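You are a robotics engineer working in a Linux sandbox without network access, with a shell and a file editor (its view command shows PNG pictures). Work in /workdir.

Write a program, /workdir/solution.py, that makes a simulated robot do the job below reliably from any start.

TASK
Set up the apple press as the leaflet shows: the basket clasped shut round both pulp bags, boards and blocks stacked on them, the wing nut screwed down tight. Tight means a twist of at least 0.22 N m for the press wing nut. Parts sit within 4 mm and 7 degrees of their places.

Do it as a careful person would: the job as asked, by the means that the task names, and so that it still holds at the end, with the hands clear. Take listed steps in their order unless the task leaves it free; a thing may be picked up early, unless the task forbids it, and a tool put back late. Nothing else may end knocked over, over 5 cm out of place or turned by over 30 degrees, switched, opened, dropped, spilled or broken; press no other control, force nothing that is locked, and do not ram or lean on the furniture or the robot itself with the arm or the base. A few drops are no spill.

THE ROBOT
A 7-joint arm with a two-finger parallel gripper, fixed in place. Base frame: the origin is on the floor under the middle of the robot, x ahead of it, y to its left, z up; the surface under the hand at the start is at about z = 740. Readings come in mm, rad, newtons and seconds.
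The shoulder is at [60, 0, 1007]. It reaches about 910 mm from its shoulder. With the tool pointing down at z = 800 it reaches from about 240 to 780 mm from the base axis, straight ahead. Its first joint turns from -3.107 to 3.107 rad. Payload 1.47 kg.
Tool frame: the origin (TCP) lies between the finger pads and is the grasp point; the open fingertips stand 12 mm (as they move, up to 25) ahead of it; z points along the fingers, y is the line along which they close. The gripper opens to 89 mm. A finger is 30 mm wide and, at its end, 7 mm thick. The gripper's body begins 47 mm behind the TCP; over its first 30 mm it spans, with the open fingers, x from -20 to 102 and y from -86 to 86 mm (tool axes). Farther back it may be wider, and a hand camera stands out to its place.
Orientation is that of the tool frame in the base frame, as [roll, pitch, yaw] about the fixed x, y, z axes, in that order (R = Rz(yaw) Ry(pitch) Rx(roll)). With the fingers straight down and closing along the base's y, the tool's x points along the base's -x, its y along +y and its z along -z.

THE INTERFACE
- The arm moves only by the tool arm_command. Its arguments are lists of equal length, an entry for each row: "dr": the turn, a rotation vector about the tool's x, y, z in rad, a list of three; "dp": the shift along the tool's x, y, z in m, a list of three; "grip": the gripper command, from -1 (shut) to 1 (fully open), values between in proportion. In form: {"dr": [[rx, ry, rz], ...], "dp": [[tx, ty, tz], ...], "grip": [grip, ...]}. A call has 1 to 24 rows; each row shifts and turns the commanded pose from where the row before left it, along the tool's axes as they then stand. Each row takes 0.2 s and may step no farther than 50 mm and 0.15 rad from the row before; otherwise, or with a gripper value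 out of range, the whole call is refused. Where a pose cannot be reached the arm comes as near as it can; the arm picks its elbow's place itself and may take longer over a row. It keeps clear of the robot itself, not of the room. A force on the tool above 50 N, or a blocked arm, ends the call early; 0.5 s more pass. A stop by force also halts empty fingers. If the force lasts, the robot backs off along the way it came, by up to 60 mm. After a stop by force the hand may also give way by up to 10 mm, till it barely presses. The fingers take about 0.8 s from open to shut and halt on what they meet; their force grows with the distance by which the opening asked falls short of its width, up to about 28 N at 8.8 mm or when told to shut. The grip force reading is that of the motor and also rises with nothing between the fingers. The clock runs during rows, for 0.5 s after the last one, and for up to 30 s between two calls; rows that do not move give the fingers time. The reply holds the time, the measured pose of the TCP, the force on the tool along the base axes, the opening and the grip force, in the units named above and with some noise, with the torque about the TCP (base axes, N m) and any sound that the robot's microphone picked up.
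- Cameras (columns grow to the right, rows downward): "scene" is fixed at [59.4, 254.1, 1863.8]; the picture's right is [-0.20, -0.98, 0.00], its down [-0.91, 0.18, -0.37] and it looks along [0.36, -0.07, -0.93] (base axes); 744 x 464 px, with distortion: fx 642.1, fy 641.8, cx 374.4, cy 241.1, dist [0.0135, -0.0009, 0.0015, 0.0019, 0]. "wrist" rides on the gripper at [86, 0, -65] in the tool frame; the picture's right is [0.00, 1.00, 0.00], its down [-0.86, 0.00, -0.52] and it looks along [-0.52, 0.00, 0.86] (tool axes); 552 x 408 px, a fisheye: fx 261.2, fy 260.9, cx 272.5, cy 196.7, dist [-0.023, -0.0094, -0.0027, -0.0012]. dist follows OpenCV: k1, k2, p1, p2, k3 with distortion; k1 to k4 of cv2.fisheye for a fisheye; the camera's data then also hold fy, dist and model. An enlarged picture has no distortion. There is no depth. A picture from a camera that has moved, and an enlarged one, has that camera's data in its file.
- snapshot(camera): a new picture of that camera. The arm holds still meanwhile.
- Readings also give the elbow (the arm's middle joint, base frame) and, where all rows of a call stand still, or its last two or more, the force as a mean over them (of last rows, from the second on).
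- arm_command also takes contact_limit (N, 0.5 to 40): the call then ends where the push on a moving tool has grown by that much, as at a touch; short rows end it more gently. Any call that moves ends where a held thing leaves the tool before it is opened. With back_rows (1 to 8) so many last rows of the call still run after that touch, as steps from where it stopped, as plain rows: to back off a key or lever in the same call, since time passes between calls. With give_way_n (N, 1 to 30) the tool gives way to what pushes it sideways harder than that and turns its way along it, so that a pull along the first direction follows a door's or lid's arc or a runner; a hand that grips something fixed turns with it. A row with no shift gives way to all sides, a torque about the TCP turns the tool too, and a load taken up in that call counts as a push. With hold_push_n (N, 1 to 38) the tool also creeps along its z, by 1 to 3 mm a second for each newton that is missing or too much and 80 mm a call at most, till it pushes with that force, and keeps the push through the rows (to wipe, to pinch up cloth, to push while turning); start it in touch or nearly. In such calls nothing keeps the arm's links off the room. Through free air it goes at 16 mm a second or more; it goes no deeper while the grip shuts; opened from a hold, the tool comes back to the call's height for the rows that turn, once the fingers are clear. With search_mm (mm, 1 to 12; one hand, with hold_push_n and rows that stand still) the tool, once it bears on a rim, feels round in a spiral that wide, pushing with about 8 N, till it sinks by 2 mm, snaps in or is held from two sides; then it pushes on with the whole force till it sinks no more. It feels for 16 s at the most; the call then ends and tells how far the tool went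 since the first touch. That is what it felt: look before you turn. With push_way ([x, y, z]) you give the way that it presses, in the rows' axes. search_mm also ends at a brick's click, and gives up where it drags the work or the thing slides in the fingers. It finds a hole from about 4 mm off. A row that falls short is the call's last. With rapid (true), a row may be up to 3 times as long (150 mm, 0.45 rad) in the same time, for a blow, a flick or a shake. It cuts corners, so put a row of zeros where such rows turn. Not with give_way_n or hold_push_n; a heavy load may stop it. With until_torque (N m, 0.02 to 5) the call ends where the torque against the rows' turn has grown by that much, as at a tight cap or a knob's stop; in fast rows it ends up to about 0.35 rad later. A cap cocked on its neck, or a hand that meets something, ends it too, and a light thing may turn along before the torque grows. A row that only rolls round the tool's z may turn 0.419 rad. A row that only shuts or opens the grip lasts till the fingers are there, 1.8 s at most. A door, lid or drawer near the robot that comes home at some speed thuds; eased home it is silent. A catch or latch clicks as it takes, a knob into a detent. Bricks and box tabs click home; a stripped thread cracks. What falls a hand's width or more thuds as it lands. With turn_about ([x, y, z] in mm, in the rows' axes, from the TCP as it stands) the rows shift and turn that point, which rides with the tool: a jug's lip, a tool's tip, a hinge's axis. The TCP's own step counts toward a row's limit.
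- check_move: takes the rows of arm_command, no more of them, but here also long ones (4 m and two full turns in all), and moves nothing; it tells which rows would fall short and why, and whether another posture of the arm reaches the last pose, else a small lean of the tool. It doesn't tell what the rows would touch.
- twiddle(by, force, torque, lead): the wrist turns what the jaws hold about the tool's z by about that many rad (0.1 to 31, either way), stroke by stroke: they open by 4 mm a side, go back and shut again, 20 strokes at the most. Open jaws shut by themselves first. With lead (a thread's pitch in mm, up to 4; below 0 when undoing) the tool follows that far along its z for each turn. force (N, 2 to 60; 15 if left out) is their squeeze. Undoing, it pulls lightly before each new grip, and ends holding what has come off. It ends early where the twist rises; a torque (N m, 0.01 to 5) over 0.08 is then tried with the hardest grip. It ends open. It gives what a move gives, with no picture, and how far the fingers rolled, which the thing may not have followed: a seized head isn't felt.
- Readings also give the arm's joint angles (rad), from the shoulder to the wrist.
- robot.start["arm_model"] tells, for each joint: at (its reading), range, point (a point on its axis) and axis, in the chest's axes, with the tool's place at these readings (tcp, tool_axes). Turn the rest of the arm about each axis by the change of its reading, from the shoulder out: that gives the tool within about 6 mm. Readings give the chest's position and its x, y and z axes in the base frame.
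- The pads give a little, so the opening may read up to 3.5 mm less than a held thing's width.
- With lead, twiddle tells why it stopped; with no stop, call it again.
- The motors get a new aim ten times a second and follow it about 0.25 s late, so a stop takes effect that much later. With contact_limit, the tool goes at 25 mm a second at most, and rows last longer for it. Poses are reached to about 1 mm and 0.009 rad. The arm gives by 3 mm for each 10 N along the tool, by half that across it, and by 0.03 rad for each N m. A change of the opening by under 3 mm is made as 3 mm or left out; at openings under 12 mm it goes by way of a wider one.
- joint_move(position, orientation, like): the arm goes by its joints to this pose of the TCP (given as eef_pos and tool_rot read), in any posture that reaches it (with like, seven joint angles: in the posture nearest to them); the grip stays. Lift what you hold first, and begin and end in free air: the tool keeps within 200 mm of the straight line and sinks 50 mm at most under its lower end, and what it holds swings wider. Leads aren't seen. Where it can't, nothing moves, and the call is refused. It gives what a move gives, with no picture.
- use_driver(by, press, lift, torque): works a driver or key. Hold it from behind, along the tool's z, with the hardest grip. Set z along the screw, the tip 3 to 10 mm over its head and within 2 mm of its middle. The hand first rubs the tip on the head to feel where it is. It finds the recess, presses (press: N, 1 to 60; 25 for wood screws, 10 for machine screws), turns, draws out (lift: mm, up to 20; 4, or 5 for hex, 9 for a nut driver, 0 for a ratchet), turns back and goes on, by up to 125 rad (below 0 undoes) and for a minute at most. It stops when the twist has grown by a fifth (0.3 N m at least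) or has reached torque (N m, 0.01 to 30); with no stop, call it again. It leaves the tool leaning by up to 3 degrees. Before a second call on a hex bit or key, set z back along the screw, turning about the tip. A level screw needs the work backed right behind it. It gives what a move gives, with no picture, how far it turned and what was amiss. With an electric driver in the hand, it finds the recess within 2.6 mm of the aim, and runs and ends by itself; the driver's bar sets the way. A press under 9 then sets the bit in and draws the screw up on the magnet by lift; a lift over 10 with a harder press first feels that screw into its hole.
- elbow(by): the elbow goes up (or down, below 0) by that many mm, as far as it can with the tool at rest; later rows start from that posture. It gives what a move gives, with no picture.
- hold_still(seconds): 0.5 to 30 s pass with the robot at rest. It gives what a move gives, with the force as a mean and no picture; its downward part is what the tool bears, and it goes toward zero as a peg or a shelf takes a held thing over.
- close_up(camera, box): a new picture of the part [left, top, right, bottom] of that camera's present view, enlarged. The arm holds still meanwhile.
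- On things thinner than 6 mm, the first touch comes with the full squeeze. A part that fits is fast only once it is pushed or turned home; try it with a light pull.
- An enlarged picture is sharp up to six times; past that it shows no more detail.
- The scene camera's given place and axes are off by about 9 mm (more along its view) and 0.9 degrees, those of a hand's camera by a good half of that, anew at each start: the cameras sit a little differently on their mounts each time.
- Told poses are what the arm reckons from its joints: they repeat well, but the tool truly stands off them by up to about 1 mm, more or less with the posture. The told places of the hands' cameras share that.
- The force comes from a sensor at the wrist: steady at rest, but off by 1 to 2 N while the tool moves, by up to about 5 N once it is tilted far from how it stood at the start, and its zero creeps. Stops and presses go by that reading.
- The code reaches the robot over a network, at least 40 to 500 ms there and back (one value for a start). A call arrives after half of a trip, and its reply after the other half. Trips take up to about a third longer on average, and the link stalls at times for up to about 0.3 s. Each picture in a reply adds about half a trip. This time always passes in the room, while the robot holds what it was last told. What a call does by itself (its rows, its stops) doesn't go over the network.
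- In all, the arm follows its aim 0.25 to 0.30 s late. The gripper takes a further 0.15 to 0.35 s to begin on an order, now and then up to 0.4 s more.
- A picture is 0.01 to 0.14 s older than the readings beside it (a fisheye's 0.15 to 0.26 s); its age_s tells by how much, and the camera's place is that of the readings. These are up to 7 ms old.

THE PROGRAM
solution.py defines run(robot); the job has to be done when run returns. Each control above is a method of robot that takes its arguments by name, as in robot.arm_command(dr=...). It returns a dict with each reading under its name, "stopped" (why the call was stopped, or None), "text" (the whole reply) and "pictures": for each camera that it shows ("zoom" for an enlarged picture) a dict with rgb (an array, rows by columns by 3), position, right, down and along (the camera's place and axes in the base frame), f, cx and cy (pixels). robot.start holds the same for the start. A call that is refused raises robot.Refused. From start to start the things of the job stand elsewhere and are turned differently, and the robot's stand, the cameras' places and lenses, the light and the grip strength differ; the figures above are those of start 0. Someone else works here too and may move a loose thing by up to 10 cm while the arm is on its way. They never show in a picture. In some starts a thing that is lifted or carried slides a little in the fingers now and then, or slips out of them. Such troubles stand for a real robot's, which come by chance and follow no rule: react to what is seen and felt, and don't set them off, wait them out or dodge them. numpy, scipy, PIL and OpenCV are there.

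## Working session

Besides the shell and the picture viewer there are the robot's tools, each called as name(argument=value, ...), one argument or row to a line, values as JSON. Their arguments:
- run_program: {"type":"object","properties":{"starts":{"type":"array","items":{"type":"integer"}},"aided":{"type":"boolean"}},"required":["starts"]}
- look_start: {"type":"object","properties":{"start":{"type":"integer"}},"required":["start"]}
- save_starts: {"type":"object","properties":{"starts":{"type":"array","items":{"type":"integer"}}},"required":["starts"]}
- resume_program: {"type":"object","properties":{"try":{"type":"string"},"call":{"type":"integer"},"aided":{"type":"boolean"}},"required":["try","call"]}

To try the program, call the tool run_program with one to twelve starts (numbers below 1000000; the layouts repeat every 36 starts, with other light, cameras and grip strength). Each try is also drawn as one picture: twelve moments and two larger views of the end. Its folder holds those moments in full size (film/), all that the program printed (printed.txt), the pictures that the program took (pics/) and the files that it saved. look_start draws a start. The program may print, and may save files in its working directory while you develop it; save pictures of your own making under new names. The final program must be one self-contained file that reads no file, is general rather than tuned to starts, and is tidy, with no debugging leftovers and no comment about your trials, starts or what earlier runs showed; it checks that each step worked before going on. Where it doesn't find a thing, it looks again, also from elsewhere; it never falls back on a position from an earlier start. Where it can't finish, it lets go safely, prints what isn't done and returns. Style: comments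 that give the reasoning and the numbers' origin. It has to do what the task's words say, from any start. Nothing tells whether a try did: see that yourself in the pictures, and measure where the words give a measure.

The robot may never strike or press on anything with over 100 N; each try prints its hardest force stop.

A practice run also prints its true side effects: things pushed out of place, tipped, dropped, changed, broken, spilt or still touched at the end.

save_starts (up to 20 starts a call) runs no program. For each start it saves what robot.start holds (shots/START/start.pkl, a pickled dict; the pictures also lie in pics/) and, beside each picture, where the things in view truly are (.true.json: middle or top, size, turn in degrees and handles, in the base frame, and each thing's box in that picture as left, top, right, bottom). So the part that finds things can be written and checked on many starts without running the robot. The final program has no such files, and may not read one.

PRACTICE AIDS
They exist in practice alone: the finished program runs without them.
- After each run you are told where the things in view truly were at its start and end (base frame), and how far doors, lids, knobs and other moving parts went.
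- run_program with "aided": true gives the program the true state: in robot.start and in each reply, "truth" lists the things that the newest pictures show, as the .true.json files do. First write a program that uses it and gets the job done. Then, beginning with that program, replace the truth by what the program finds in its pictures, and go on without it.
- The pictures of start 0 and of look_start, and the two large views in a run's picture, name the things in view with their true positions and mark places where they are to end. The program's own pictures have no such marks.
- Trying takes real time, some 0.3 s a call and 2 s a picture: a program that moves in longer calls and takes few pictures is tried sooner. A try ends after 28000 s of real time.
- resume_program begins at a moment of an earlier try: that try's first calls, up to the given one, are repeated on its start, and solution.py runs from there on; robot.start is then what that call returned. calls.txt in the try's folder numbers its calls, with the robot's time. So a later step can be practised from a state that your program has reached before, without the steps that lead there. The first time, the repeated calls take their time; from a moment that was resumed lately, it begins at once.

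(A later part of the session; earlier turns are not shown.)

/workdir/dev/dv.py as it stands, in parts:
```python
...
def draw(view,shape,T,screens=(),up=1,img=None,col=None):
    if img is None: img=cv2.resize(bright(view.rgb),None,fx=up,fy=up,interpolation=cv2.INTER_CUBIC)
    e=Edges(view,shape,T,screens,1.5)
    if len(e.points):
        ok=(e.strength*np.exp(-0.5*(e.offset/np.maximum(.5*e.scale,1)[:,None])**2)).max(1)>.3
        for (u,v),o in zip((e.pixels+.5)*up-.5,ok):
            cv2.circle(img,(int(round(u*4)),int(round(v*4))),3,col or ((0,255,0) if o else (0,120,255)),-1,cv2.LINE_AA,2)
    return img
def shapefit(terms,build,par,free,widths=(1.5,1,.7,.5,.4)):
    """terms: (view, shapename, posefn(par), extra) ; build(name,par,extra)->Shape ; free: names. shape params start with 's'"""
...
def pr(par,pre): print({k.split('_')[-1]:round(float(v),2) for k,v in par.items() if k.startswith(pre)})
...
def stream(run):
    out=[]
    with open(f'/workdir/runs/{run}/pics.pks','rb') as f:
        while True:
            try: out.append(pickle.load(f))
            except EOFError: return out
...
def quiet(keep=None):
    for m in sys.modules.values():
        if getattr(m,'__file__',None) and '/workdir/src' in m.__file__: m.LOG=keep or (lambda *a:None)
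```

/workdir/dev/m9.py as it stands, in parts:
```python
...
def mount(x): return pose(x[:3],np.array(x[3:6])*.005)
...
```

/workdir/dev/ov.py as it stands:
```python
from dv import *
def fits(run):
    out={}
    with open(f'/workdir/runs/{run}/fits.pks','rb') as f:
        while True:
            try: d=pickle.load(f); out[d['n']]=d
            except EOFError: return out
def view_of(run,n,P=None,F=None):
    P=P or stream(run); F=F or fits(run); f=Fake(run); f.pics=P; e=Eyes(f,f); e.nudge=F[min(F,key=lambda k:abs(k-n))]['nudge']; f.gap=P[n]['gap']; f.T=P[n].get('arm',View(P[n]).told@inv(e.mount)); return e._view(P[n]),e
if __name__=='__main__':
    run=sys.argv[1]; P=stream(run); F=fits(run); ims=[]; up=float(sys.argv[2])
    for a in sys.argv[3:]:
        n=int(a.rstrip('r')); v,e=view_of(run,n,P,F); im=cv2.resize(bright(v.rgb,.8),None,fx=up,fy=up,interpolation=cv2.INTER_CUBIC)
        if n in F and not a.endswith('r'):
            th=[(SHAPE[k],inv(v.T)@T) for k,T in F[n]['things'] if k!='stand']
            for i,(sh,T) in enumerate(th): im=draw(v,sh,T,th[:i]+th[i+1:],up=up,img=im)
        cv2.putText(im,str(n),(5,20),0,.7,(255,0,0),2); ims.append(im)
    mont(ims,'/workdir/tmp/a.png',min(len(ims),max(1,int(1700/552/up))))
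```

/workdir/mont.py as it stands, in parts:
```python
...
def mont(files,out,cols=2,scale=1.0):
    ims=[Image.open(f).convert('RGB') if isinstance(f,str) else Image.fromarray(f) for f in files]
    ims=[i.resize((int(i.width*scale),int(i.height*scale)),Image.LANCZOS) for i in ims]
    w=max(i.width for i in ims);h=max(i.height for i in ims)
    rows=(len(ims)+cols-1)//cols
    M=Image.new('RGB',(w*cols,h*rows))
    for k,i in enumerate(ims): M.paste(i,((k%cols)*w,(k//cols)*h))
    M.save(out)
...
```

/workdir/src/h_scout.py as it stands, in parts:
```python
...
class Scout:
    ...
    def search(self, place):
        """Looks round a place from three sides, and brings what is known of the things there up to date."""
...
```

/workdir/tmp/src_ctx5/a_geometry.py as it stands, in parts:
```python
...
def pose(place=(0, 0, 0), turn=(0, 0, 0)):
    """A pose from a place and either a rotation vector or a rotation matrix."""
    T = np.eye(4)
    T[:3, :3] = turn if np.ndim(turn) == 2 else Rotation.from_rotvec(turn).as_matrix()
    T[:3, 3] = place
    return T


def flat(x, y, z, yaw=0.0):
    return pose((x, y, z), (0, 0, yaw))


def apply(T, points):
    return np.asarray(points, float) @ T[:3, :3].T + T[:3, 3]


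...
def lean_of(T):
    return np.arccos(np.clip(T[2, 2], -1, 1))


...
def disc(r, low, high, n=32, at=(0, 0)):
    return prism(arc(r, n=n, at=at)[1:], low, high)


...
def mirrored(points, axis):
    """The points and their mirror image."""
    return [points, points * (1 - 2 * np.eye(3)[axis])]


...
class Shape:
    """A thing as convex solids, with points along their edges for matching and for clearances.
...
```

run_program(
  starts=[0,8],
  aided=true,
)

```text
start 0: the program ran to its end; ended at 1094 s after 393 calls; force stops 0; side effects: none; picture: runs/021_start0/film.png
truly, at the start (base frame, mm): press pan middle [499.0, 162.0, 847.0], turned -90.0 degrees; basket half middle [454.0, 396.0, 787.0], turned -87.0 degrees; steel clasp middle [521.0, -236.0, 769.0], turned -106.0 degrees; apple pulp bag middle [574.0, 514.0, 784.0], turned -21.0 degrees; half-moon board middle [298.0, 348.0, 747.0], turned -82.0 degrees; basket half middle [588.0, 367.0, 787.0], turned -86.0 degrees; steel clasp middle [507.0, -284.0, 769.0], turned -106.0 degrees; apple pulp bag middle [367.0, 399.0, 784.0], turned -90.0 degrees; half-moon board middle [415.0, 565.0, 747.0], turned 166.0 degrees; press block middle [409.0, -142.0, 750.0], turned 133.0 degrees; press block middle [455.0, 10.0, 750.0], turned 4.0 degrees; press block middle [385.0, -251.0, 750.0], turned -30.0 degrees; press block middle [442.0, -348.0, 750.0], turned -171.0 degrees; thrust plate middle [552.0, -118.0, 748.0], turned 98.0 degrees; press wing nut middle [334.0, -12.0, 752.0], turned 63.0 degrees
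truly, at the end (base frame, mm): press pan middle [499.0, 162.0, 847.0], turned -90.0 degrees; basket half middle [541.0, 162.0, 829.0], turned -89.0 degrees; steel clasp middle [507.0, 232.0, 863.0], turned 93.0 degrees; apple pulp bag middle [478.0, 157.0, 826.0], turned 91.0 degrees; half-moon board middle [540.0, 160.0, 877.0], turned -90.0 degrees; basket half middle [476.0, 160.0, 829.0], turned 90.0 degrees; steel clasp middle [509.0, 89.0, 863.0], turned -89.0 degrees; apple pulp bag middle [540.0, 159.0, 826.0], turned -91.0 degrees; half-moon board middle [477.0, 161.0, 877.0], turned 90.0 degrees; press block middle [508.0, 142.0, 894.0], turned -180.0 degrees; press block middle [509.0, 182.0, 894.0], turned -1.0 degrees; press block middle [487.0, 163.0, 914.0], turned 90.0 degrees; press block middle [529.0, 161.0, 914.0], turned -90.0 degrees; thrust plate middle [508.0, 162.0, 932.0], turned -172.0 degrees; press wing nut middle [334.0, -12.0, 752.0], turned 63.0 degrees; clasp holder middle [514.0, -259.0, 752.0], turned -106.0 degrees
Stopped, since the hand found no free way.
Not done: 1 x nut not in place

start 8: the program ran to its end; ended at 599 s after 236 calls; force stops 0; side effects: none; picture: runs/021_start8/film.png
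truly, at the start (base frame, mm): press pan middle [551.0, 100.0, 847.0], turned -90.0 degrees; basket half middle [318.0, 104.0, 787.0], turned 160.0 degrees; steel clasp middle [570.0, -312.0, 769.0], turned -83.0 degrees; apple pulp bag middle [425.0, 658.0, 784.0], turned 10.0 degrees; half-moon board middle [413.0, 256.0, 747.0], turned -155.0 degrees; basket half middle [629.0, 345.0, 787.0], turned -95.0 degrees; steel clasp middle [576.0, -361.0, 769.0], turned -83.0 degrees; apple pulp bag middle [562.0, 589.0, 784.0], turned -21.0 degrees; half-moon board middle [402.0, 488.0, 747.0], turned 166.0 degrees; press block middle [508.0, -43.0, 750.0], turned -26.0 degrees; press block middle [495.0, -285.0, 750.0], turned 58.0 degrees; press block middle [609.0, -108.0, 750.0], turned -32.0 degrees; press block middle [470.0, -138.0, 750.0], turned 68.0 degrees; thrust plate middle [381.0, -74.0, 748.0], turned -69.0 degrees; press wing nut middle [416.0, -359.0, 752.0], turned 92.0 degrees
truly, at the end (base frame, mm): press pan middle [551.0, 100.0, 847.0], turned -90.0 degrees; basket half middle [528.0, 104.0, 833.0], turned 91.0 degrees; steel clasp middle [561.0, 32.0, 872.0], turned -109.0 degrees; apple pulp bag middle [425.0, 658.0, 784.0], turned 10.0 degrees; half-moon board middle [413.0, 256.0, 747.0], turned -155.0 degrees; basket half middle [592.0, 101.0, 829.0], turned -90.0 degrees; steel clasp middle [559.0, 176.0, 863.0], turned 71.0 degrees; apple pulp bag middle [597.0, 389.0, 784.0], turned -10.0 degrees; half-moon board middle [402.0, 488.0, 747.0], turned 166.0 degrees; press block middle [508.0, -43.0, 750.0], turned -26.0 degrees; press block middle [495.0, -285.0, 750.0], turned 58.0 degrees; press block middle [609.0, -108.0,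 750.0], turned -32.0 degrees; press block middle [470.0, -138.0, 750.0], turned 68.0 degrees; thrust plate middle [381.0, -74.0, 748.0], turned -69.0 degrees; press wing nut middle [416.0, -359.0, 752.0], turned 92.0 degrees
Stopped, since a bag would not go into its place.
Not done: 2 x bag not in place
Not done: 2 x board not in place
Not done: 2 x block not in place
Not done: 2 x block not in place
Not done: 1 x plate not in place
Not done: 1 x nut not in place
```

```bash
cd /workdir; cat > dev/sm.py <<'E'
import sys,re
# compact summary of a log: python sm.py RUN [from-pattern] [max lines]
L=[re.sub(r'\s+',' ',l).replace('[ ','[').replace(' ]',']').replace('-0. ','0 ').replace('. ',' ').replace('.]',']').strip() for l in open(f'/workdir/runs/{sys.argv[1]}/log.txt') if not re.match(r'\s+\d',l)]
L=[l for l in L if not l.startswith(('found','stand','passed'))]
if len(sys.argv)>2: L=L[next(i for i,l in enumerate(L) if re.search(sys.argv[2],l)):]
out=''
for l in L[:int(sys.argv[3]) if len(sys.argv)>3 else 999]:
    if l.startswith('press'): l='P'+l[l.index(']')+1:]
    if l.startswith('sight'): l='sight'+l[l.index(']')+1:]
    out+=(' ' if l.startswith(('P ','#','==')) and not out.endswith(')') else '\n')+l
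print(out)
E
python dev/sm.py 021_start8 | cut -c1-220
```

```text
fingers [-5.6 3.8 -3.4] [-0.5 -0.8 -0.8] 0.58
pan [-5.6 4.5 -3.5] [0.7 -0.9 -0.8] f -0.10 [561.1 99.2 740] 0.3 0.54
pan [-5.6 4.4 -3.3] [0.5 -0.9 -0.8] f -0.24 [561.1 99.2 740.4] 0.3 0.54
pan [-5.6 4.3 -3.4] [0.5 -0.9 -0.8] f -0.21 [561.1 99.2 740.4] 90.1 0.64
checkpoint 40 == basket cost 0.4 drop 0 [-20 -15] [-89.9 -15] [-6.5 58 98.1] P [0.2 0.8 -0.5 -0] 0.55 n307
sight [0 -1.6 -0] 0.63 0.43 #17 err basket [2.9 0.4 0.4] y0.1 lean 0.0/0
sight [-2.8 0.4 -0] 0.64 0.54 #18 err basket [0 0.8 0.4] y-0.2 lean 0.0/0
held [0 0.5 0.7 -0.5 0.1 -0.6] 0.65 n730 #19 err basket [-0.3 0.7 -0.3] y0.3 lean 0.6/0 P [0.2 1 1.3 0.1] 0.56 n389
held [0.1 -0.2 0.2 0.1 0.5 -0.2] 0.56 n256 P [1 0.8 0 0.1] 0.56 n363 #21 err basket [1.5 -0.1 -0.9] y0.2 lean 0.6/0 pan [2.1 0 0.5] y0.2 lean 0.0/0
held [0 -0.2 0.1 -0.1 -0.1 -0] 0.55 n401 P [-0.9 0 1.4 0.1] 0.64 n570 #22 err basket [1.6 0.1 0.3] y0.2 lean 0.4/0 pan [1.3 0 1.8] y0.3 lean 0.0/0
lowered [0 -0.1 -2.2] drop 0.0 True P [-0.3 -0.5 1 0] 0.57 n1962
seated [0.6 -1.1 -1.4 -0.4 -0.1 0.1] 0.57 n1427 #24 err basket [1.2 -0.7 0.1] y0.3 lean 0.4/0 pan [0.9 -0.5 1.5] y0.2 lean 0.0/0
checkpoint 63 == basket cost 0.1 drop 0 [84.9 15] [90.2 15] [6.5 58 98.1] P [-0.6 1.2 -0.2 0] 0.43 n74
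sight [-2.6 -1.5 -0] 0.91 0.52 #25 err basket [0.2 0.6 0.4] y-0.1 lean 0.0/0
sight [0.3 -1.5 -0] 0.80 0.62 #26 err basket [0.5 -0.9 0.4] y-0.1 lean 0.0/0
held [-0.5 0.1 0.2 -1 -0.1 1.9] 0.69 n411 #27 err basket [-0.3 -1.6 -0.3] y-0.2 lean 1.0/1 P [-0.3 -1 -0.1 -0.1] 0.65 n606
held [-0.1 -0.3 0.2 -0.1 0.2 -0.1] 0.64 n231 P [-0.5 -0.9 -0.4 0.2] 0.56 n1081 #29 err basket [-0.7 -1.8 -0.5] y0.2 lean 0.5/1 pan [0.5 -1.4 0] y0.4 lean 0.0/0
held [-0.1 0 0 0 -0.1 -0.1] 0.65 n374 P [-0.1 0.1 -0.3 0.2] 0.59 n1308 #30 err basket [-0.3 -1.5 -0.8] y0.2 lean 0.3/0 pan [0.4 -1.3 0.1] y0.4 lean 0.0/0
lowered [0.2 -0.6 -0.7] drop 0.0 True P [0.4 0.7 -0.4 -0.1] 0.62 n1359
seated [-0.2 0.2 -0.3 0.3 -0.4 0.1] 0.59 n1089 #32 err basket [-0.1 -0.4 -0.3] y0.2 lean 0.5/0 pan [0.8 -0.6 0] y0.1 lean 0.0/0
checkpoint 87 == clasp cost 0.0 drop 0 [-83 0] [-89.9 0] [0 0 65.1] P [1.3 -0.4 0 -0] 0.50 n66
sight [-2 -0.9 -0] 0.89 0.63 #33 err holder [1.4 -2.2 0.4] y-0.1 lean 0.0/0
sight [-1 1.7 -0] 0.88 0.76 #34 err holder [0.4 -0.5 0.4] y-0.0 lean 0.0/0
held [-0.2 0.3 1.8 1.3 -5 0.1] 0.46 n1150 #35 err clasp [-2 1.8 -1.8] y0.0 lean 5.1/3 P [-0.5 0.5 -0.3 -0] 0.63 n916
held [0 0 -0.1 0.2 0 0.1] 0.47 n867 P [-0.7 0.3 -0.2 0.1] 0.51 n1746 #37 err clasp [-1.5 2 -2.1] y0.1 lean 0.1/2 pan [0.1 -0.3 0.2] y0.2 lean 0.0/0
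held [0.1 -0.1 -0.1 0 -0.4 0.1] 0.47 n770 P [0.3 0.2 -0.7 0.1] 0.58 n2383 #38 err clasp [-1.4 2.2 -2] y0.1 lean 0.3/2 pan [0.4 -0.1 -0.2] y0.3 lean 0.0/0
lowered [-0.1 -0.3 23.8] drop 0.0 True
held [-0.1 0 0.2 -0.1 0.2 0] 0.47 n776 P [0 0 -0.5 0.1] 0.57 n2383 #39 err clasp [-1.1 2.2 -2.2] y0.2 lean 0.3/3 pan [0.4 -0.1 -0.1] y0.3 lean 0.0/0
lowered [1.1 -0.2 -1.2] drop 0.0 True P [0.3 -0.5 1.6 -0.1] 0.62 n2014
seated [1 -0.8 -2.5 0.3 0.1 0.2] 0.55 n663 #41 err clasp [0.8 0.5 -0.5] y0.2 lean 0.4/0 pan [0.8 -0.6 2] y0.0 lean 0.0/0
checkpoint 116 == clasp cost 0.0 drop 0 [97 8] [-90 8] [-3.5 0 64.8] P [0 0 0 0] 0.00 n0
sight [-0.9 0.4 -0] 0.91 0.63 #42 err holder [-0.5 -0.1 0.4] y-0.2 lean 0.0/0
sight [0.8 -1.6 -0] 0.94 0.80 #43 err holder [0.3 -1.6 0.4] y0.0 lean 0.0/0
held [-2.1 0.6 0.1 0.7 -0.3 0.4] 0.42 n1085 #44 err clasp [0.6 -1.9 -0.3] y0.4 lean 0.8/3 P [-0.2 0.6 1.5 -0] 0.66 n318
held [-0.4 0.1 0.4 -0.1 -0.4 0] 0.53 n499 P [0 -0.3 -0.4 -0.4] 0.54 n1357 #46 err clasp [0 1.4 -1.8] y0.1 lean 0.5/3 pan [0.8 -0.9 0] y-0.3 lean 0.0/0
held [-0.5 0.4 0.6 -0.4 0.2 -0.1] 0.51 n757 P [-1.1 -0.4 -0.7 0] 0.43 n1405 #47 err clasp [-0.5 1 -2.1] y0.4 lean 0.4/3 pan [-0.3 -1.3 -0.3] y0.2 lean 0.0/0
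lowered [1.3 -0.1 23.9] drop 0.0 True
held [-0.1 0.1 0 -0.3 0.1 -0.2] 0.52 n765 P [-0.1 0.1 -0.8 -0] 0.43 n1466 #48 err clasp [-1 1.6 -2.8] y0.0 lean 0.6/3 pan [-0.4 -1.2 -0.4] y0.1 lean 0.0/0
lowered [-0.5 -0.3 23.7] drop 0.0 True
held [0.1 0 -0.2 0.1 0 0.1] 0.52 n766 P [0.1 0.3 -1 -0] 0.42 n1441 #49 err clasp [-0.5 1.4 -2.7] y0.1 lean 0.1/3 pan [-0.3 -1 -0.6] y0.1 lean 0.0/0
lowered [0.3 -0.3 -1.6] drop 0.0 True P [0.8 -0.3 -0.3 0] 0.68 n1105
seated [-0.1 -0.5 -1.1 1.4 0 -0.3] 0.50 n703 #51 err clasp [0.2 0.2 -0.9] y-0.1 lean 1.4/0 pan [0.5 -1.3 0.2] y0.2 lean 0.0/0
checkpoint 150 == fetch bag [523.6 390.8] cost 2.0 [0 0 15] [-6.1 45] P [2 -4.9 0 -0] 0.48 n156
sight [-2 -3.1 0] 0.92 0.66 #52 err bag [0.9 -0.9 0.4] y0.7 lean 0.0/0
sight [-0.9 -0.1 -0] 0.85 0.47 #53 err bag [0.1 -1 0.4] y0.1 lean 0.0/0
held [-1.8 0.9 -8.4 -0.1 -10.2 -0.8] 0.48 n227 far #54 err bag [-12.8 -0.6 5.3] y14.3 lean 10.3/0
checkpoint 165 == bag cost 2.4 drop 22 [0 8] [90.2 8] [-28.3 29.4 97.4] P [-0.5 -3.9 -1 -0] 0.40 n289
sight [10.9 3 0] 0.70 0.39 #55 err bag [-6.5 0.2 0.4] y19.0 lean 0.0/0
sight [-0.7 -0.7 -0] 0.67 0.34 #56 err bag [-7.1 -0.5 0.4] y17.5 lean 0.0/0
held [1.3 0.3 1.3 -0.2 -0.6 -2.7] 0.41 n311 #57 err bag [-6.6 -0.2 -1.1] y14.7 lean 0.7/0 P [-0.4 -2 -1.3 0] 0.47 n215
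held [0 -0.1 0 -0.2 -0.1 -0] 0.44 n278 P [-0.8 0.6 -0.8 -0] 0.40 n1416 #59 err bag [-0.6 -7 -1.4] y14.3 lean 0.0/1 pan [-0.3 -0.8 -0.4] y0.1 lean 0.0/0
held [0.3 -0.1 -0.2 0 -0.4 -0.2] 0.45 n281 P [0.9 -0.4 -0.3 -0.1] 0.42 n1289 #60 err bag [-0.8 -7.2 -0.6] y14.1 lean 0.4/0 pan [0.6 -1.2 0.1] y0.1 lean 0.0/0
lowered [1.4 -0.6 56.4] drop 22.2 True
held [2.5 -0.1 2.5 0 10.3 0.1] 0.47 n279 far P [0.1 0 -0.7 0.1] 0.36 n966 #61 err bag [-1.1 -7.1 -2.7] y14.5 lean 10.5/13 pan [0.7 -1.1 -0.2] y0.2 lean 0.0/0
held [-0.5 0 0.5 0.2 0.3 0] 0.43 n239 P [-0.3 0.1 -0.7 0.1] 0.35 n1319 #62 err bag [-0.4 -6.7 -1.5] y14.4 lean 0.7/3 pan [0.4 -1.1 -0.2] y0.3 lean 0.0/0
lowered [-0.8 0.9 65.3] drop 22.2 True
held [1.3 0.1 1 0.2 4.7 0.1] 0.41 n240 P [0.1 0 -0.4 0] 0.36 n1164 #63 err bag [-0.3 -6.7 -2] y14.5 lean 4.5/8 pan [0.5 -1.1 0] y0.2 lean 0.0/0
held [0.1 0 -0.2 0 0.2 -0.2] 0.42 n222 P [0.1 0 -0.5 0.2] 0.38 n1236 #64 err bag [-0.1 -5.9 -1.2] y14.2 lean 0.2/3 pan [0.7 -1.1 -0] y0.4 lean 0.0/0
lowered [0.2 -0.1 65.7] drop 22.2 True
held [1.5 0.1 0.9 0 4.9 -0] 0.40 n221 P [-0.4 -0.2 -0.3 -0] 0.37 n1133 #65 err bag [-0.9 -6 -2.4] y14.1 lean 4.7/9 pan [0.3 -1.3 0.2] y0.1 lean 0.0/0
held [-0.2 0 -0.1 0 0.1 -0] 0.39 n201 P [0.3 0.2 -0.4 0.1] 0.40 n1139 #66 err bag [-0.7 -6.3 -1.4] y14.0 lean 0.1/4 pan [0.6 -1.1 0.1] y0.3 lean 0.0/0
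lowered [-0.2 0.2 56.9] drop 22.2 True
held [2 0.1 1.2 0 7.2 -0.1] 0.35 n222 P [-0.2 -0.3 -0.2 0] 0.37 n1001 #67 err bag [-0.9 -5.9 -2] y14.0 lean 7.1/13 pan [0.4 -1.4 0.3] y0.2 lean 0.0/0
held [-0.4 -0.1 0.8 0.1 0.4 0] 0.37 n208 P [0 0.1 0 0] 0.37 n1195 #68 err bag [-0.1 -5.4 -1.8] y13.5 lean 0.3/6 pan [0.4 -1.3 0.5] y0.2 lean 0.0/0
lowered [-0.1 -0.7 61] drop 22.2 True
held [-0.1 -0.1 0.2 0 -0.1 -0.1] 0.37 n209 P [0 0 0 -0] 0.38 n1205 #69 err bag [-0.7 -5.8 -2.3] y12.9 lean 0.3/5 pan [0.4 -1.2 0.5] y0.1 lean 0.0/0
held [-0.2 -0.1 0.1 0 0.1 -0] 0.37 n209 P [0 -0.1 0.1 -0.1] 0.39 n1207 #70 err bag [-0.3 -5.9 -2.1] y12.8 lean 0.2/5 pan [0.4 -1.3 0.5] y0.1 lean 0.0/0
lowered [-0.3 -0.4 63] drop 22.2 True
held [-0.2 -0.1 0.3 0.1 0.2 -0.1] 0.36 n207 P [0 0 0.1 -0] 0.39 n1183 #71 err bag [0 -5.8 -1.9] y12.8 lean 0.5/5 pan [0.4 -1.3 0.5] y0.1 lean 0.0/0
lowered [-0.4 0.8 56.5] drop 22.2 True
held [1.3 0.1 0.7 -0.2 4 0.3] 0.34 n222 P [0.2 0.1 -0.1 -0] 0.39 n1062 #72 err bag [-0.2 -6 -3.5] y13.3 lean 4.0/10 pan [0.6 -1.2 0.4] y0.1 lean 0.0/0
held [-0.9 -0.2 1.4 0.2 1.2 -0.3] 0.40 n226 P [-0.1 0.2 0.1 -0.1] 0.35 n1193 #73 err bag [-0.8 -5.8 -3.2] y13.2 lean 1.4/6 pan [0.4 -1.1 0.6] y0.0 lean 0.0/0
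lowered [1.2 -0.7 59.2] drop 22.2 True
held [-0.7 -0.2 0.8 0.1 0.6 -0] 0.39 n224 P [-0.1 -0.4 0.4 -0.2] 0.37 n1163 #74 err bag [-0.2 -7 -2.9] y12.7 lean 0.5/5 pan [0.3 -1.5 0.9] y-0.1 lean 0.0/0
held [-0.3 -0.1 0.2 0.1 0.2 -0.1] 0.40 n226 P [-0.1 0 0.3 -0.2] 0.37 n1192 #75 err bag [-0.5 -7 -2.9] y12.8 lean 0.3/4 pan [0.3 -1.5 0.7] y-0.0 lean 0.0/0
lowered [-0.5 -0.3 54.2] drop 22.2 True
```

```bash
cd /workdir/dev; export OMP_NUM_THREADS=1 OPENBLAS_NUM_THREADS=1; python ov.py 021_start8 1 35 44 38 54 55 56; python sm.py 021_start0 | grep -v "^sight\|^pan" | cut -c1-200 | sed -E 's/ P \[[^]]*\] ([0-9.]+) n[0-9]+/ P\1/; s/ lean 0.0\/0$//' | head -70
```

```text
fingers [2.2 -0.9 -8.6] [-0.9 -0.7 -2] 0.65
checkpoint 40 == basket cost 0.1 drop 0 [92.6 15] [-89.7 15] [6.5 58 98.1] P0.42
held [-0.4 1.2 0.8 -0.3 -0.5 2.6] 0.67 n377 #19 err basket [-0.1 -1.5 -2.5] y-0.4 lean 0.7/0 P0.64
held [-0.6 -0.8 1.3 -0.3 0.7 -0.3] 0.60 n225 P0.40 #21 err basket [1.8 -0.5 -2.7] y0.1 lean 0.9/0 pan [0.7 -0.5 -1.1] y0.2
held [0 0.1 -0.3 0.1 -0.4 -0.1] 0.66 n354 P0.55 #22 err basket [1.4 -0.4 -2.4] y-0.0 lean 0.2/0 pan [0.6 -0.9 -1.3] y0.3
lowered [-0.6 0.6 1.5] drop 0.0 True P0.54
seated [0.1 -0.1 0.2 -0.5 0.3 -0.3] 0.53 n1044 #24 err basket [1.2 -1.3 -1.2] y0.1 lean 0.6/0 pan [0.4 -2 -1.4] y0.4
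checkpoint 63 == basket cost 0.1 drop 0 [92.8 15] [90.4 15] [6.5 58 98.1] P0.41
held [-0.8 0.3 0.5 -0.7 -0.3 1.6] 0.67 n386 #27 err basket [-0.8 -1.6 -1.9] y0.5 lean 0.7/1 P0.66
held [-0.4 -0.4 0.2 0.1 0.6 -0.4] 0.55 n219 P0.45 #29 err basket [-1.4 -1.5 -2.8] y-0.2 lean 0.6/0 pan [-1.1 -2.1 -3.1] y0.4
held [-0.1 -0.1 0.5 0.1 0.1 0] 0.63 n351 P0.55 #30 err basket [-0.5 -1 -2.5] y-0.7 lean 0.3/0 pan [-0.3 -1.9 -2.3] y0.7
held [0 0 -0.1 -0.1 -0.1 -0] 0.62 n357 P0.55 #31 err basket [-1.6 -1.3 -2.7] y-0.7 lean 0.2/0 pan [-0.5 -1.9 -2.3] y0.6
lowered [-0.2 -1 9.3] drop 0.0 True
held [1.4 -0.2 4.7 0 3.5 0.9] 0.59 n412 P0.53 #32 err basket [-1.6 -1.4 -1.6] y-0.2 lean 3.5/4 pan [-0.4 -1.9 -2.4] y0.7
held [0 0.1 0.1 0.1 0.1 0.1] 0.56 n429 P0.53 #33 err basket [-0.8 -2 -1.2] y0.0 lean 0.3/1 pan [-0.3 -2 -2.2] y0.7
lowered [-0.4 -0.5 3.9] drop 0.0 True
held [0 0 -0.1 0 -0.1 -0] 0.56 n430 P0.53 #34 err basket [-0.9 -1.8 -2] y-0.5 lean 0.2/1 pan [-0.4 -1.9 -2.3] y0.7
held [-0.1 0.1 0.4 0.3 0.7 -0.1] 0.60 n445 P0.55 #35 err basket [-0.5 -1.8 -2.6] y-0.6 lean 0.7/1 pan [-0.4 -1.8 -2.4] y0.6
lowered [1 -0.5 -0] drop 0.0 True P0.55
seated [0.2 -0.3 -0.5 0.5 -0.1 0] 0.53 n1176 #37 err basket [-0.6 -0.8 -1.1] y-0.6 lean 0.5/0 pan [-0.1 -0.7 -0.6] y0.3
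checkpoint 101 == clasp cost 0.0 drop 0 [74.2 8] [-89.7 8] [-3.5 0 64.8] P0.00
held [-0.6 -0.6 -0.8 1.6 -1.3 0.1] 0.54 n990 #40 err clasp [0.7 -0.7 -0.6] y0.3 lean 2.2/3 P0.53
held [-0.3 -0.4 2.9 -0.7 -1.1 0.3] 0.53 n492 P0.63 #42 err clasp [0.1 0 1] y0.0 lean 1.3/4 pan [0.7 -1 -0.4] y0.6
held [-0.6 -0.1 0.7 -0.1 0.5 0.1] 0.54 n708 P0.61 #43 err clasp [0.3 0.5 0.5] y0.5 lean 0.8/5 pan [0.5 -0.4 -0.7] y0.5
lowered [0 1.2 1.2] drop 0.0 True P0.66
seated [0.2 0.9 1.8 2.4 0.2 -0.4] 0.52 n811 #45 err clasp [0.3 -1.2 2.6] y0.2 lean 2.4/0 pan [0.9 -2 0.7] y0.5
checkpoint 126 == clasp cost 0.0 drop 0 [74.2 8] [90.5 8] [-3.5 0 64.8] P0.00
held [-2.3 1.1 1 -0.3 -0.4 0.4] 0.57 n1002 #48 err clasp [0.5 -2.1 -2.9] y0.7 lean 0.6/3 P0.70
held [0 0.2 0.1 -0.3 -0.6 -0.1] 0.57 n502 P0.63 #50 err clasp [1 -2.1 -2] y0.4 lean 0.6/3 pan [-0.2 -1 -1.3] y0.3
held [-0.2 0.1 0.2 0 0.2 -0] 0.58 n724 P0.56 #51 err clasp [1.4 -2 -2.7] y0.4 lean 0.2/4 pan [-0.2 -1.1 -1.3] y0.3
lowered [0.2 0.2 24.6] drop 0.0 True
held [0 0 0 -0.1 0 -0.1] 0.58 n729 P0.55 #52 err clasp [1.6 -2 -2.1] y0.3 lean 0.2/4 pan [-0.1 -1.3 -1.4] y0.3
lowered [-0.1 -0.1 24.8] drop 0.0 True
held [0.1 0 -0.1 -0.2 -0.1 -0.1] 0.58 n733 P0.57 #53 err clasp [1 -2.6 -2.3] y0.2 lean 0.4/3 pan [-0.4 -1.5 -1.2] y0.3
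lowered [0.9 0.5 -1.1] drop 0.0 True P0.65
seated [1.6 0.1 -0.8 -1.7 -0.7 -0.2] 0.58 n761 #55 err clasp [0.8 -1.4 -1.5] y0.1 lean 1.8/0 pan [-0.1 -0.6 -0.7] y0.3
checkpoint 159 == bag cost 2.5 drop 23 [89.4 8] [90.3 8] [28.3 29.4 97.4] P0.47
held [-3 -0.5 2 -0.2 1.9 -0.1] 0.67 n300 far #58 err bag [-1 -1.2 -2.1] y-0.4 lean 1.8/0 P0.55
held [0.6 0 -0.4 -0.2 0.2 0.1] 0.66 n249 P0.42 #60 err bag [-1.7 -0.5 -2.3] y0.3 lean 0.1/2 pan [-0.8 -1.2 -2.1] y0.2
held [0.1 0.1 0.1 -0.1 -0.2 0.1] 0.63 n253 P0.46 #61 err bag [-0.9 -0.9 -2.4] y0.4 lean 0.1/2 pan [-0.2 -1.4 -1.3] y0.4
lowered [1 0.1 1.6] drop 23.2 True P0.55
seated [0 -2 1.2 1.7 0.2 -1.2] 0.62 n473 #63 err bag [-1.2 0.7 0.4] y0.1 lean 1.7/0 pan [-0.1 -0.5 -0.8] y0.2
checkpoint 184 == bag cost 3.3 drop 27 [-22.6 22] [90.2 22] [-29.8 29.7 95.9] P0.37
held [0.2 0.1 -0.4 -0.1 -0.2 0.2] 0.60 n361 #66 err bag [0.6 -1.2 -0.8] y-1.4 lean 0.3/0 P0.38
held [0.8 0.1 -0.2 0 1.9 -1.8] 0.64 n348 P0.36 #68 err bag [1.2 0.5 -1.5] y-0.6 lean 2.0/1 pan [0.3 -1.1 -1.4] y0.6
held [1.1 -0.1 -0.7 0 0.2 -0.1] 0.60 n351 P0.58 #69 err bag [0.5 1.1 0] y-0.6 lean 0.3/2 pan [-0.3 -1.1 -1.2] y0.6
lowered [0 -0.2 0.4] drop 27.3 False P0.69
seated [1.2 -3.5 0.7 0.7 1.4 0.3] 0.64 n527 #71 err bag [0 0 -0] y-0.5 lean 1.6/0 pan [-0.4 -1.4 -0.7] y0.2
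checkpoint 210 == board cost 0.9 drop 3 [98.6 8] [90.3 8] [28.3 30 29.3] P0.45
held [0.2 0.6 0.3 -0.1 -1.2 0.6] 0.86 n449 #74 err board [-0.2 -0.6 -1.5] y0.1 lean 1.3/0 P0.57
held [0.5 0 -0.2 0.2 -0.1 0.1] 0.80 n352 P0.34 #76 err board [-0.1 -1.4 -2] y0.4 lean 0.3/1 pan [-0.7 -1.7 -1.3] y0.5
held [0.7 0.2 -0.3 -0.1 -0.4 0.6] 0.76 n341 P0.39 #77 err board [-0.5 0 -1.8] y1.0 lean 0.6/1 pan [-0.6 -1.6 -1] y0.4
lowered [-0.1 -0.5 0.3] drop 3.1 False P0.59
seated [-0.4 -1.6 0.4 -0.3 -1.6 0.1] 0.70 n731 #79 err board [-0.2 -0.4 -0.4] y0.4 lean 1.6/0 pan [-0.1 -1.1 -0.7] y0.3
checkpoint 234 == board cost 0.9 drop 4 [-13.7 8] [-90 8] [28.3 30 29.3] P0.46
held [0 0.3 1.5 -0.1 -1.4 0.8] 0.87 n448 #82 err board [0 -0.7 -2.6] y0.0 lean 1.4/0 P0.53
held [0.4 -0.1 -0.1 0.2 -0.3 0.2] 0.81 n344 P0.40 #84 err board [0.6 -0.6 -2.3] y0.4 lean 0.5/1 pan [0.1 -0.6 -0.4] y0.3
held [0.3 0 -0.3 0 0.3 0.2] 0.83 n333 P0.45 #85 err board [0.1 -1.4 -1.8] y0.6 lean 0.5/2 pan [0.3 -1.2 -1.4] y0.5
lowered [0.5 -0.9 -0.5] drop 3.8 False P0.59
seated [1.5 0.3 0.6 0.9 0.3 0.1] 0.74 n728 #87 err board [0.7 -1.3 -0.5] y0.0 lean 0.9/0 pan [0.3 -2 -1.1] y0.2
checkpoint 258 == block cost 1.1 drop 0 [3.5 -0] [0.2 -0] [26 0 33] P0.39
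held [-0.4 0.6 0.8 -0.3 -0.4 -0.3] 0.84 n363 #90 err block [-1.3 -0.6 -2.3] y0.4 lean 0.5/0 P0.50
held [0.6 0.1 -0.4 0 0.9 0.2] 0.76 n238 P0.50 #92 err block [-1.2 -1.4 -2.5] y0.4 lean 1.4/1 pan [-0.8 -1.6 -0.9] y0.2
held [-0.1 -0.2 -1.8 0.1 -1.5 -0.1] 0.83 n265 P0.48 #93 err block [-1 -0.9 -1.2] y0.3 lean 1.2/0 pan [-0.7 -1.6 -0.8] y0.4
lowered [0.6 -0.9 1.4] drop 0.0 True P0.65
seated [0.1 -1.2 0 -0.3 -1.1 0.2] 0.72 n675 #95 err block [0.4 -0.5 -1] y-0.5 lean 1.1/0 pan [0.4 -1.3 -0.6] y0.3
checkpoint 281 == block cost 1.3 drop 2 [-46.7 -0] [0.3 -0] [-26 0 33] P0.41
held [-0.4 -0.2 0.8 0.1 -0.2 -0] 0.87 n372 #98 err block [-1.8 1 -2.3] y0.3 lean 0.3/0 P0.53
held [0.3 -0.2 -1.3 0 -0.2 -0.1] 0.81 n231 P0.50 #100 err block [-0.5 -0.8 -0.9] y0.2 lean 0.6/0 pan [-0.4 -1.3 -1.3] y0.1
```

View /workdir/tmp/a.png

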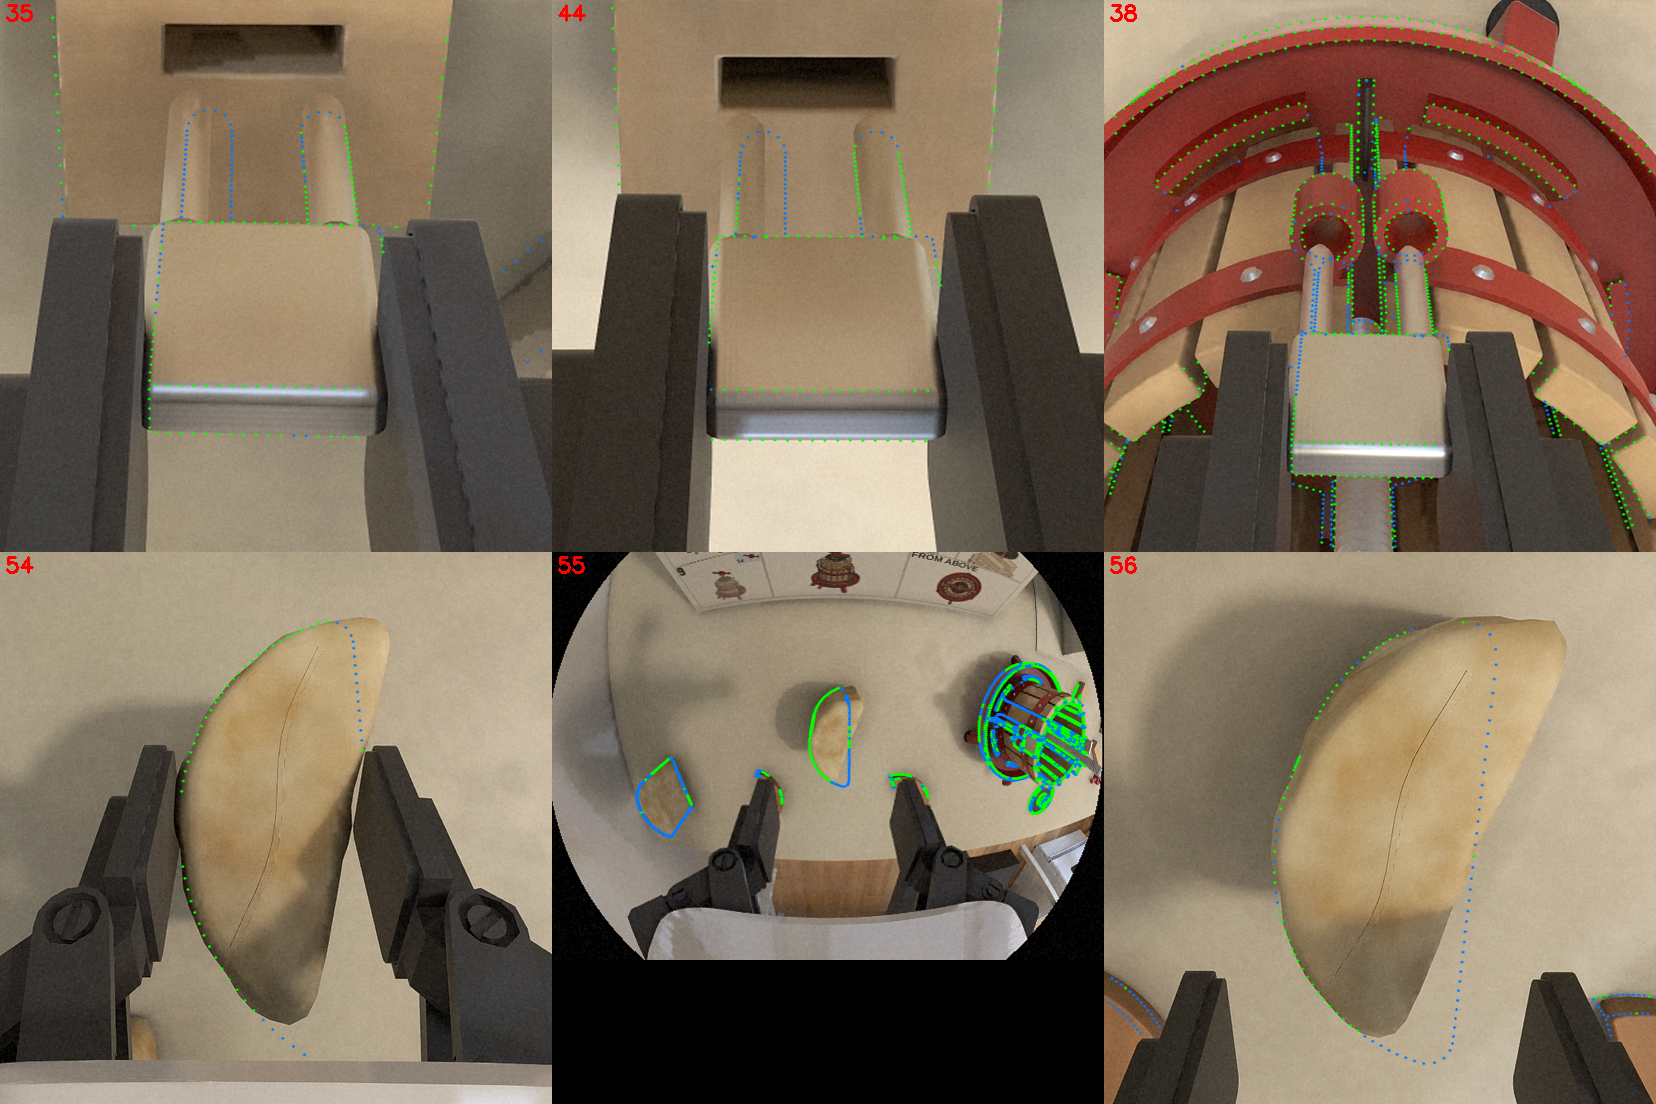

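```bash
cd /workdir/dev; export OMP_NUM_THREADS=1 OPENBLAS_NUM_THREADS=1; grep "^pan" ../runs/021_start0/log.txt | tail -1; python sm.py 021_start0 "checkpoint 3[3-9]" | grep -v "^sight\|^pan" | cut -c1-200 | sed -E 's/ P \[[^]]*\] ([0-9.]+) n[0-9]+/ P\1/; s/ lean 0.0\/0$//' | tail -22; tail -4 ../runs/021_start0/log.txt | cut -c1-150
cat > m26.py <<'E'
# clasp shape from in-hand pictures, height pinned to the truth (relative to the pan's error)
from ov import *
quiet()
def build(name,p,extra):
    g=lambda k:p['sc_'+k]
    prongs=mirrored(np.r_[disc(g('r'),g('zc'),g('zb'),12,(0,g('s'))),disc(g('rt'),g('z0'),g('z0')+.1,12,(0,g('s')))],1)
    sh=Shape([(c,PLAIN) for c in [box(-g('t'),g('t'),-g('w'),g('w'),g('zb'),g('zt')),*prongs]],step=1.0)
    sh.drawn&=(sh.owner>0)|(np.abs(sh.along[:,1])>.9)&(np.abs(sh.points[:,1])<8); return sh
par={'sc_'+k:v for k,v in dict(r=2.3,zc=3,zb=26,s=7,rt=.6,z0=0,t=2.2,w=10,zt=49.5).items()}; free=[k for k in par if k not in('sc_w','sc_z0')]; terms=[]; info=[]
for run in ('021_start0','021_start8'):
    P=stream(run); F=fits(run); table=F[min(F)]['things'][0][1][2,3]
    for n,d in F.items():
        k,T=d['things'][-1]
        if k=='clasp' and P[n]['gap']<22:
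            v,e=view_of(run,n,P,F); m=apply(T,(0,0,25)); u=min([u for u in P[n]['truth'] if u['name']=='steel clasp'],key=lambda u:norm(u['centre']-m))
            H=inv(v.tool)@T; c=apply(H,(0,0,25)); c[1]=0; ray=c-apply(e.mount@e.nudge,(0,0,0)); wr=v.tool[:3,:3]@ray; c=c+ray*(u['centre'][2]+table-740-apply(v.tool,c)[2])/wr[2]
            sg=np.sign(H[1,1]); pitch=np.arctan2(H[0,2],-H[2,2]); key=f'v{run}{n}'
            def pf(p,v=v,c=c,sg=sg,pitch=pitch,key=key): return inv(v.T)@v.tool@pose(c+(p[key+'0'],p[key+'1'],0),(p[key+'3']/57,-pitch+p[key+'2']/57,0))@pose(turn=(0,np.pi,0))@flat(0,0,-25)
            sh=build(0,par,0); f=Fit([(v,sh,lambda x:pf({key+str(i):x[i] for i in range(4)}),())],[1.5,.3,3,.3],5)
            for i in range(4): par[key+str(i)]=f.x[i]; free.append(key+str(i))
            terms.append((v,'c',pf,0)); info.append((run[-1],n,key,u['tilt']))
par=shapefit(terms,build,par,free,(.6,.5,.4,.3,.25)); pr(par,'sc')
for (r,n,key,t),(v,_,pf,_) in zip(info,terms): print(r,n,np.array([par[key+str(i)] for i in range(4)]),round(np.degrees(lean_of(v.T@pf(par))),1),t,end=' | ')
mont([draw(v,build(k,par,0),pf(par),up=1) for v,k,pf,_ in terms[::3][:6]],'/workdir/tmp/a.png',3)
E
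python m26.py
```

```text
pan [ 2.4  1.5 -8.9] [ 3.3 -1.  -2. ] f -0.57 [508.2 160.3 738.9] 90.3 0.67

checkpoint 354 == plate cost 0.0 drop 0 [1 0] [90.2 -0] [0 0 31.4] P0.41
held [-0.8 0.3 1.3 -0.1 0.1 0] 0.72 n1333 #122 err plate [-2.1 -1.5 -1.6] y83.4 lean 0.1/0 P0.52
held [-0.7 -0.1 0.9 0.1 -0.2 -0] 0.61 n560 P0.72 #124 err plate [-0.4 -3 -3.4] y83.3 lean 0.3/0 pan [-0.3 -1.7 -1.4] y0.3
held [0.6 0.1 -0.8 0 0.2 0] 0.67 n1075 P0.77 #125 err plate [0.6 -2.1 -2.3] y83.4 lean 0.2/0 pan [0 -1.8 -0.9] y0.3
lowered [0.8 -0.2 26.7] drop 0.0 True
held [0 0 0 0 0 0] 0.68 n1075 P0.77 #126 err plate [0.1 -1.9 -1.9] y83.4 lean 0.1/0 pan [0 -1.8 -0.6] y0.3
lowered [0.6 0 24.3] drop 0.0 True
held [0 0 0 0 -0.1 0] 0.68 n1072 P0.77 #127 err plate [0 -2.8 -3.1] y83.4 lean 0.2/0 pan [-0.2 -2 -1.3] y0.3
held [0 0 0 0 0 0] 0.68 n1069 P0.77 #128 err plate [0 -2.2 -2.1] y83.4 lean 0.2/0 pan [-0.1 -1.9 -0.6] y0.3
lowered [-0.7 -0.2 -1.8] drop 0.0 True P0.71
seated [1 -0.1 -1.3 0.3 0.7 -0] 0.65 n1624 #130 err plate [0.8 -1.3 -2.2] y82.3 lean 0.7/0 pan [-0.2 -1.2 -0.9] y0.3
checkpoint 388 == fetch nut [404.5 -17] cost 0.1 [0 0 0] [-116.5 8] P0.48
  press [511.4 160.2 739. ] [ 3.6 -0.5  0.   0. ] 0.48 n94
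sight nut [333.9 -13.9 750.9] [-1. -1. -0.] 0.85 0.53
    #131 err nut [-0.1 -1.9 -1.1] y0.5 lean 0.0/0
    1094.2 [ 384.   -60.8 1099.9] F [-0.2 -0.2  0.1] T [4. 2. 1.] gap 45.2 q3,7 [-0.2  0.2]  
median miss 0.057
{'r': 2.23, 'zc': -0.41, 'zb': 26.64, 's': 7.08, 'rt': 0.6, 'z0': 0.0, 't': 2.34, 'w': 10.0, 'zt': 49.94}
0 40 [ 0.5  0.5  1.2 -1.5] 1.4 3 | 0 42 [ 0.5 -0.1  1.7 -0.1] 2.0 4 | 0 43 [ 0.5 -0.   1.5 -0.1] 2.6 5 | 0 48 [ 0.4 -0.5  0.2  1.6] 1.2 3 | 0 50 [ 0.5 -0.5  0.7  1.4] 0.3 3 | 0 51 [ 0.5 -0.5  0.7  1.4] 0.8 4 | 0 52 [ 0.5 -0.5  0.9  1.3] 1.0 4 | 0 53 [ 0.5 -0.5  0.8  1.4] 0.4 3 | 8 35 [ 0.4  0.6  0.  -1.4] 5.1 3 | 8 37 [ 0.3  0.6 -0.3 -1.4] 0.2 2 | 8 38 [ 0.4  0.6  0.  -1.3] 0.4 2 | 8 39 [ 0.4  0.5 -0.1 -1.3] 0.1 3 | 8 44 [0.4 0.  0.5 0. ] 0.3 3 | 8 46 [ 0.4 -0.   0.1 -0.1] 0.9 3 | 8 47 [ 0.4 -0.1  0.1 -0.3] 0.5 3 | 8 48 [ 0.4 -0.1 -0.1 -0.2] 0.3 3 | 8 49 [ 0.4  0.  -0.1 -0.2] 0.1 3 | 
```

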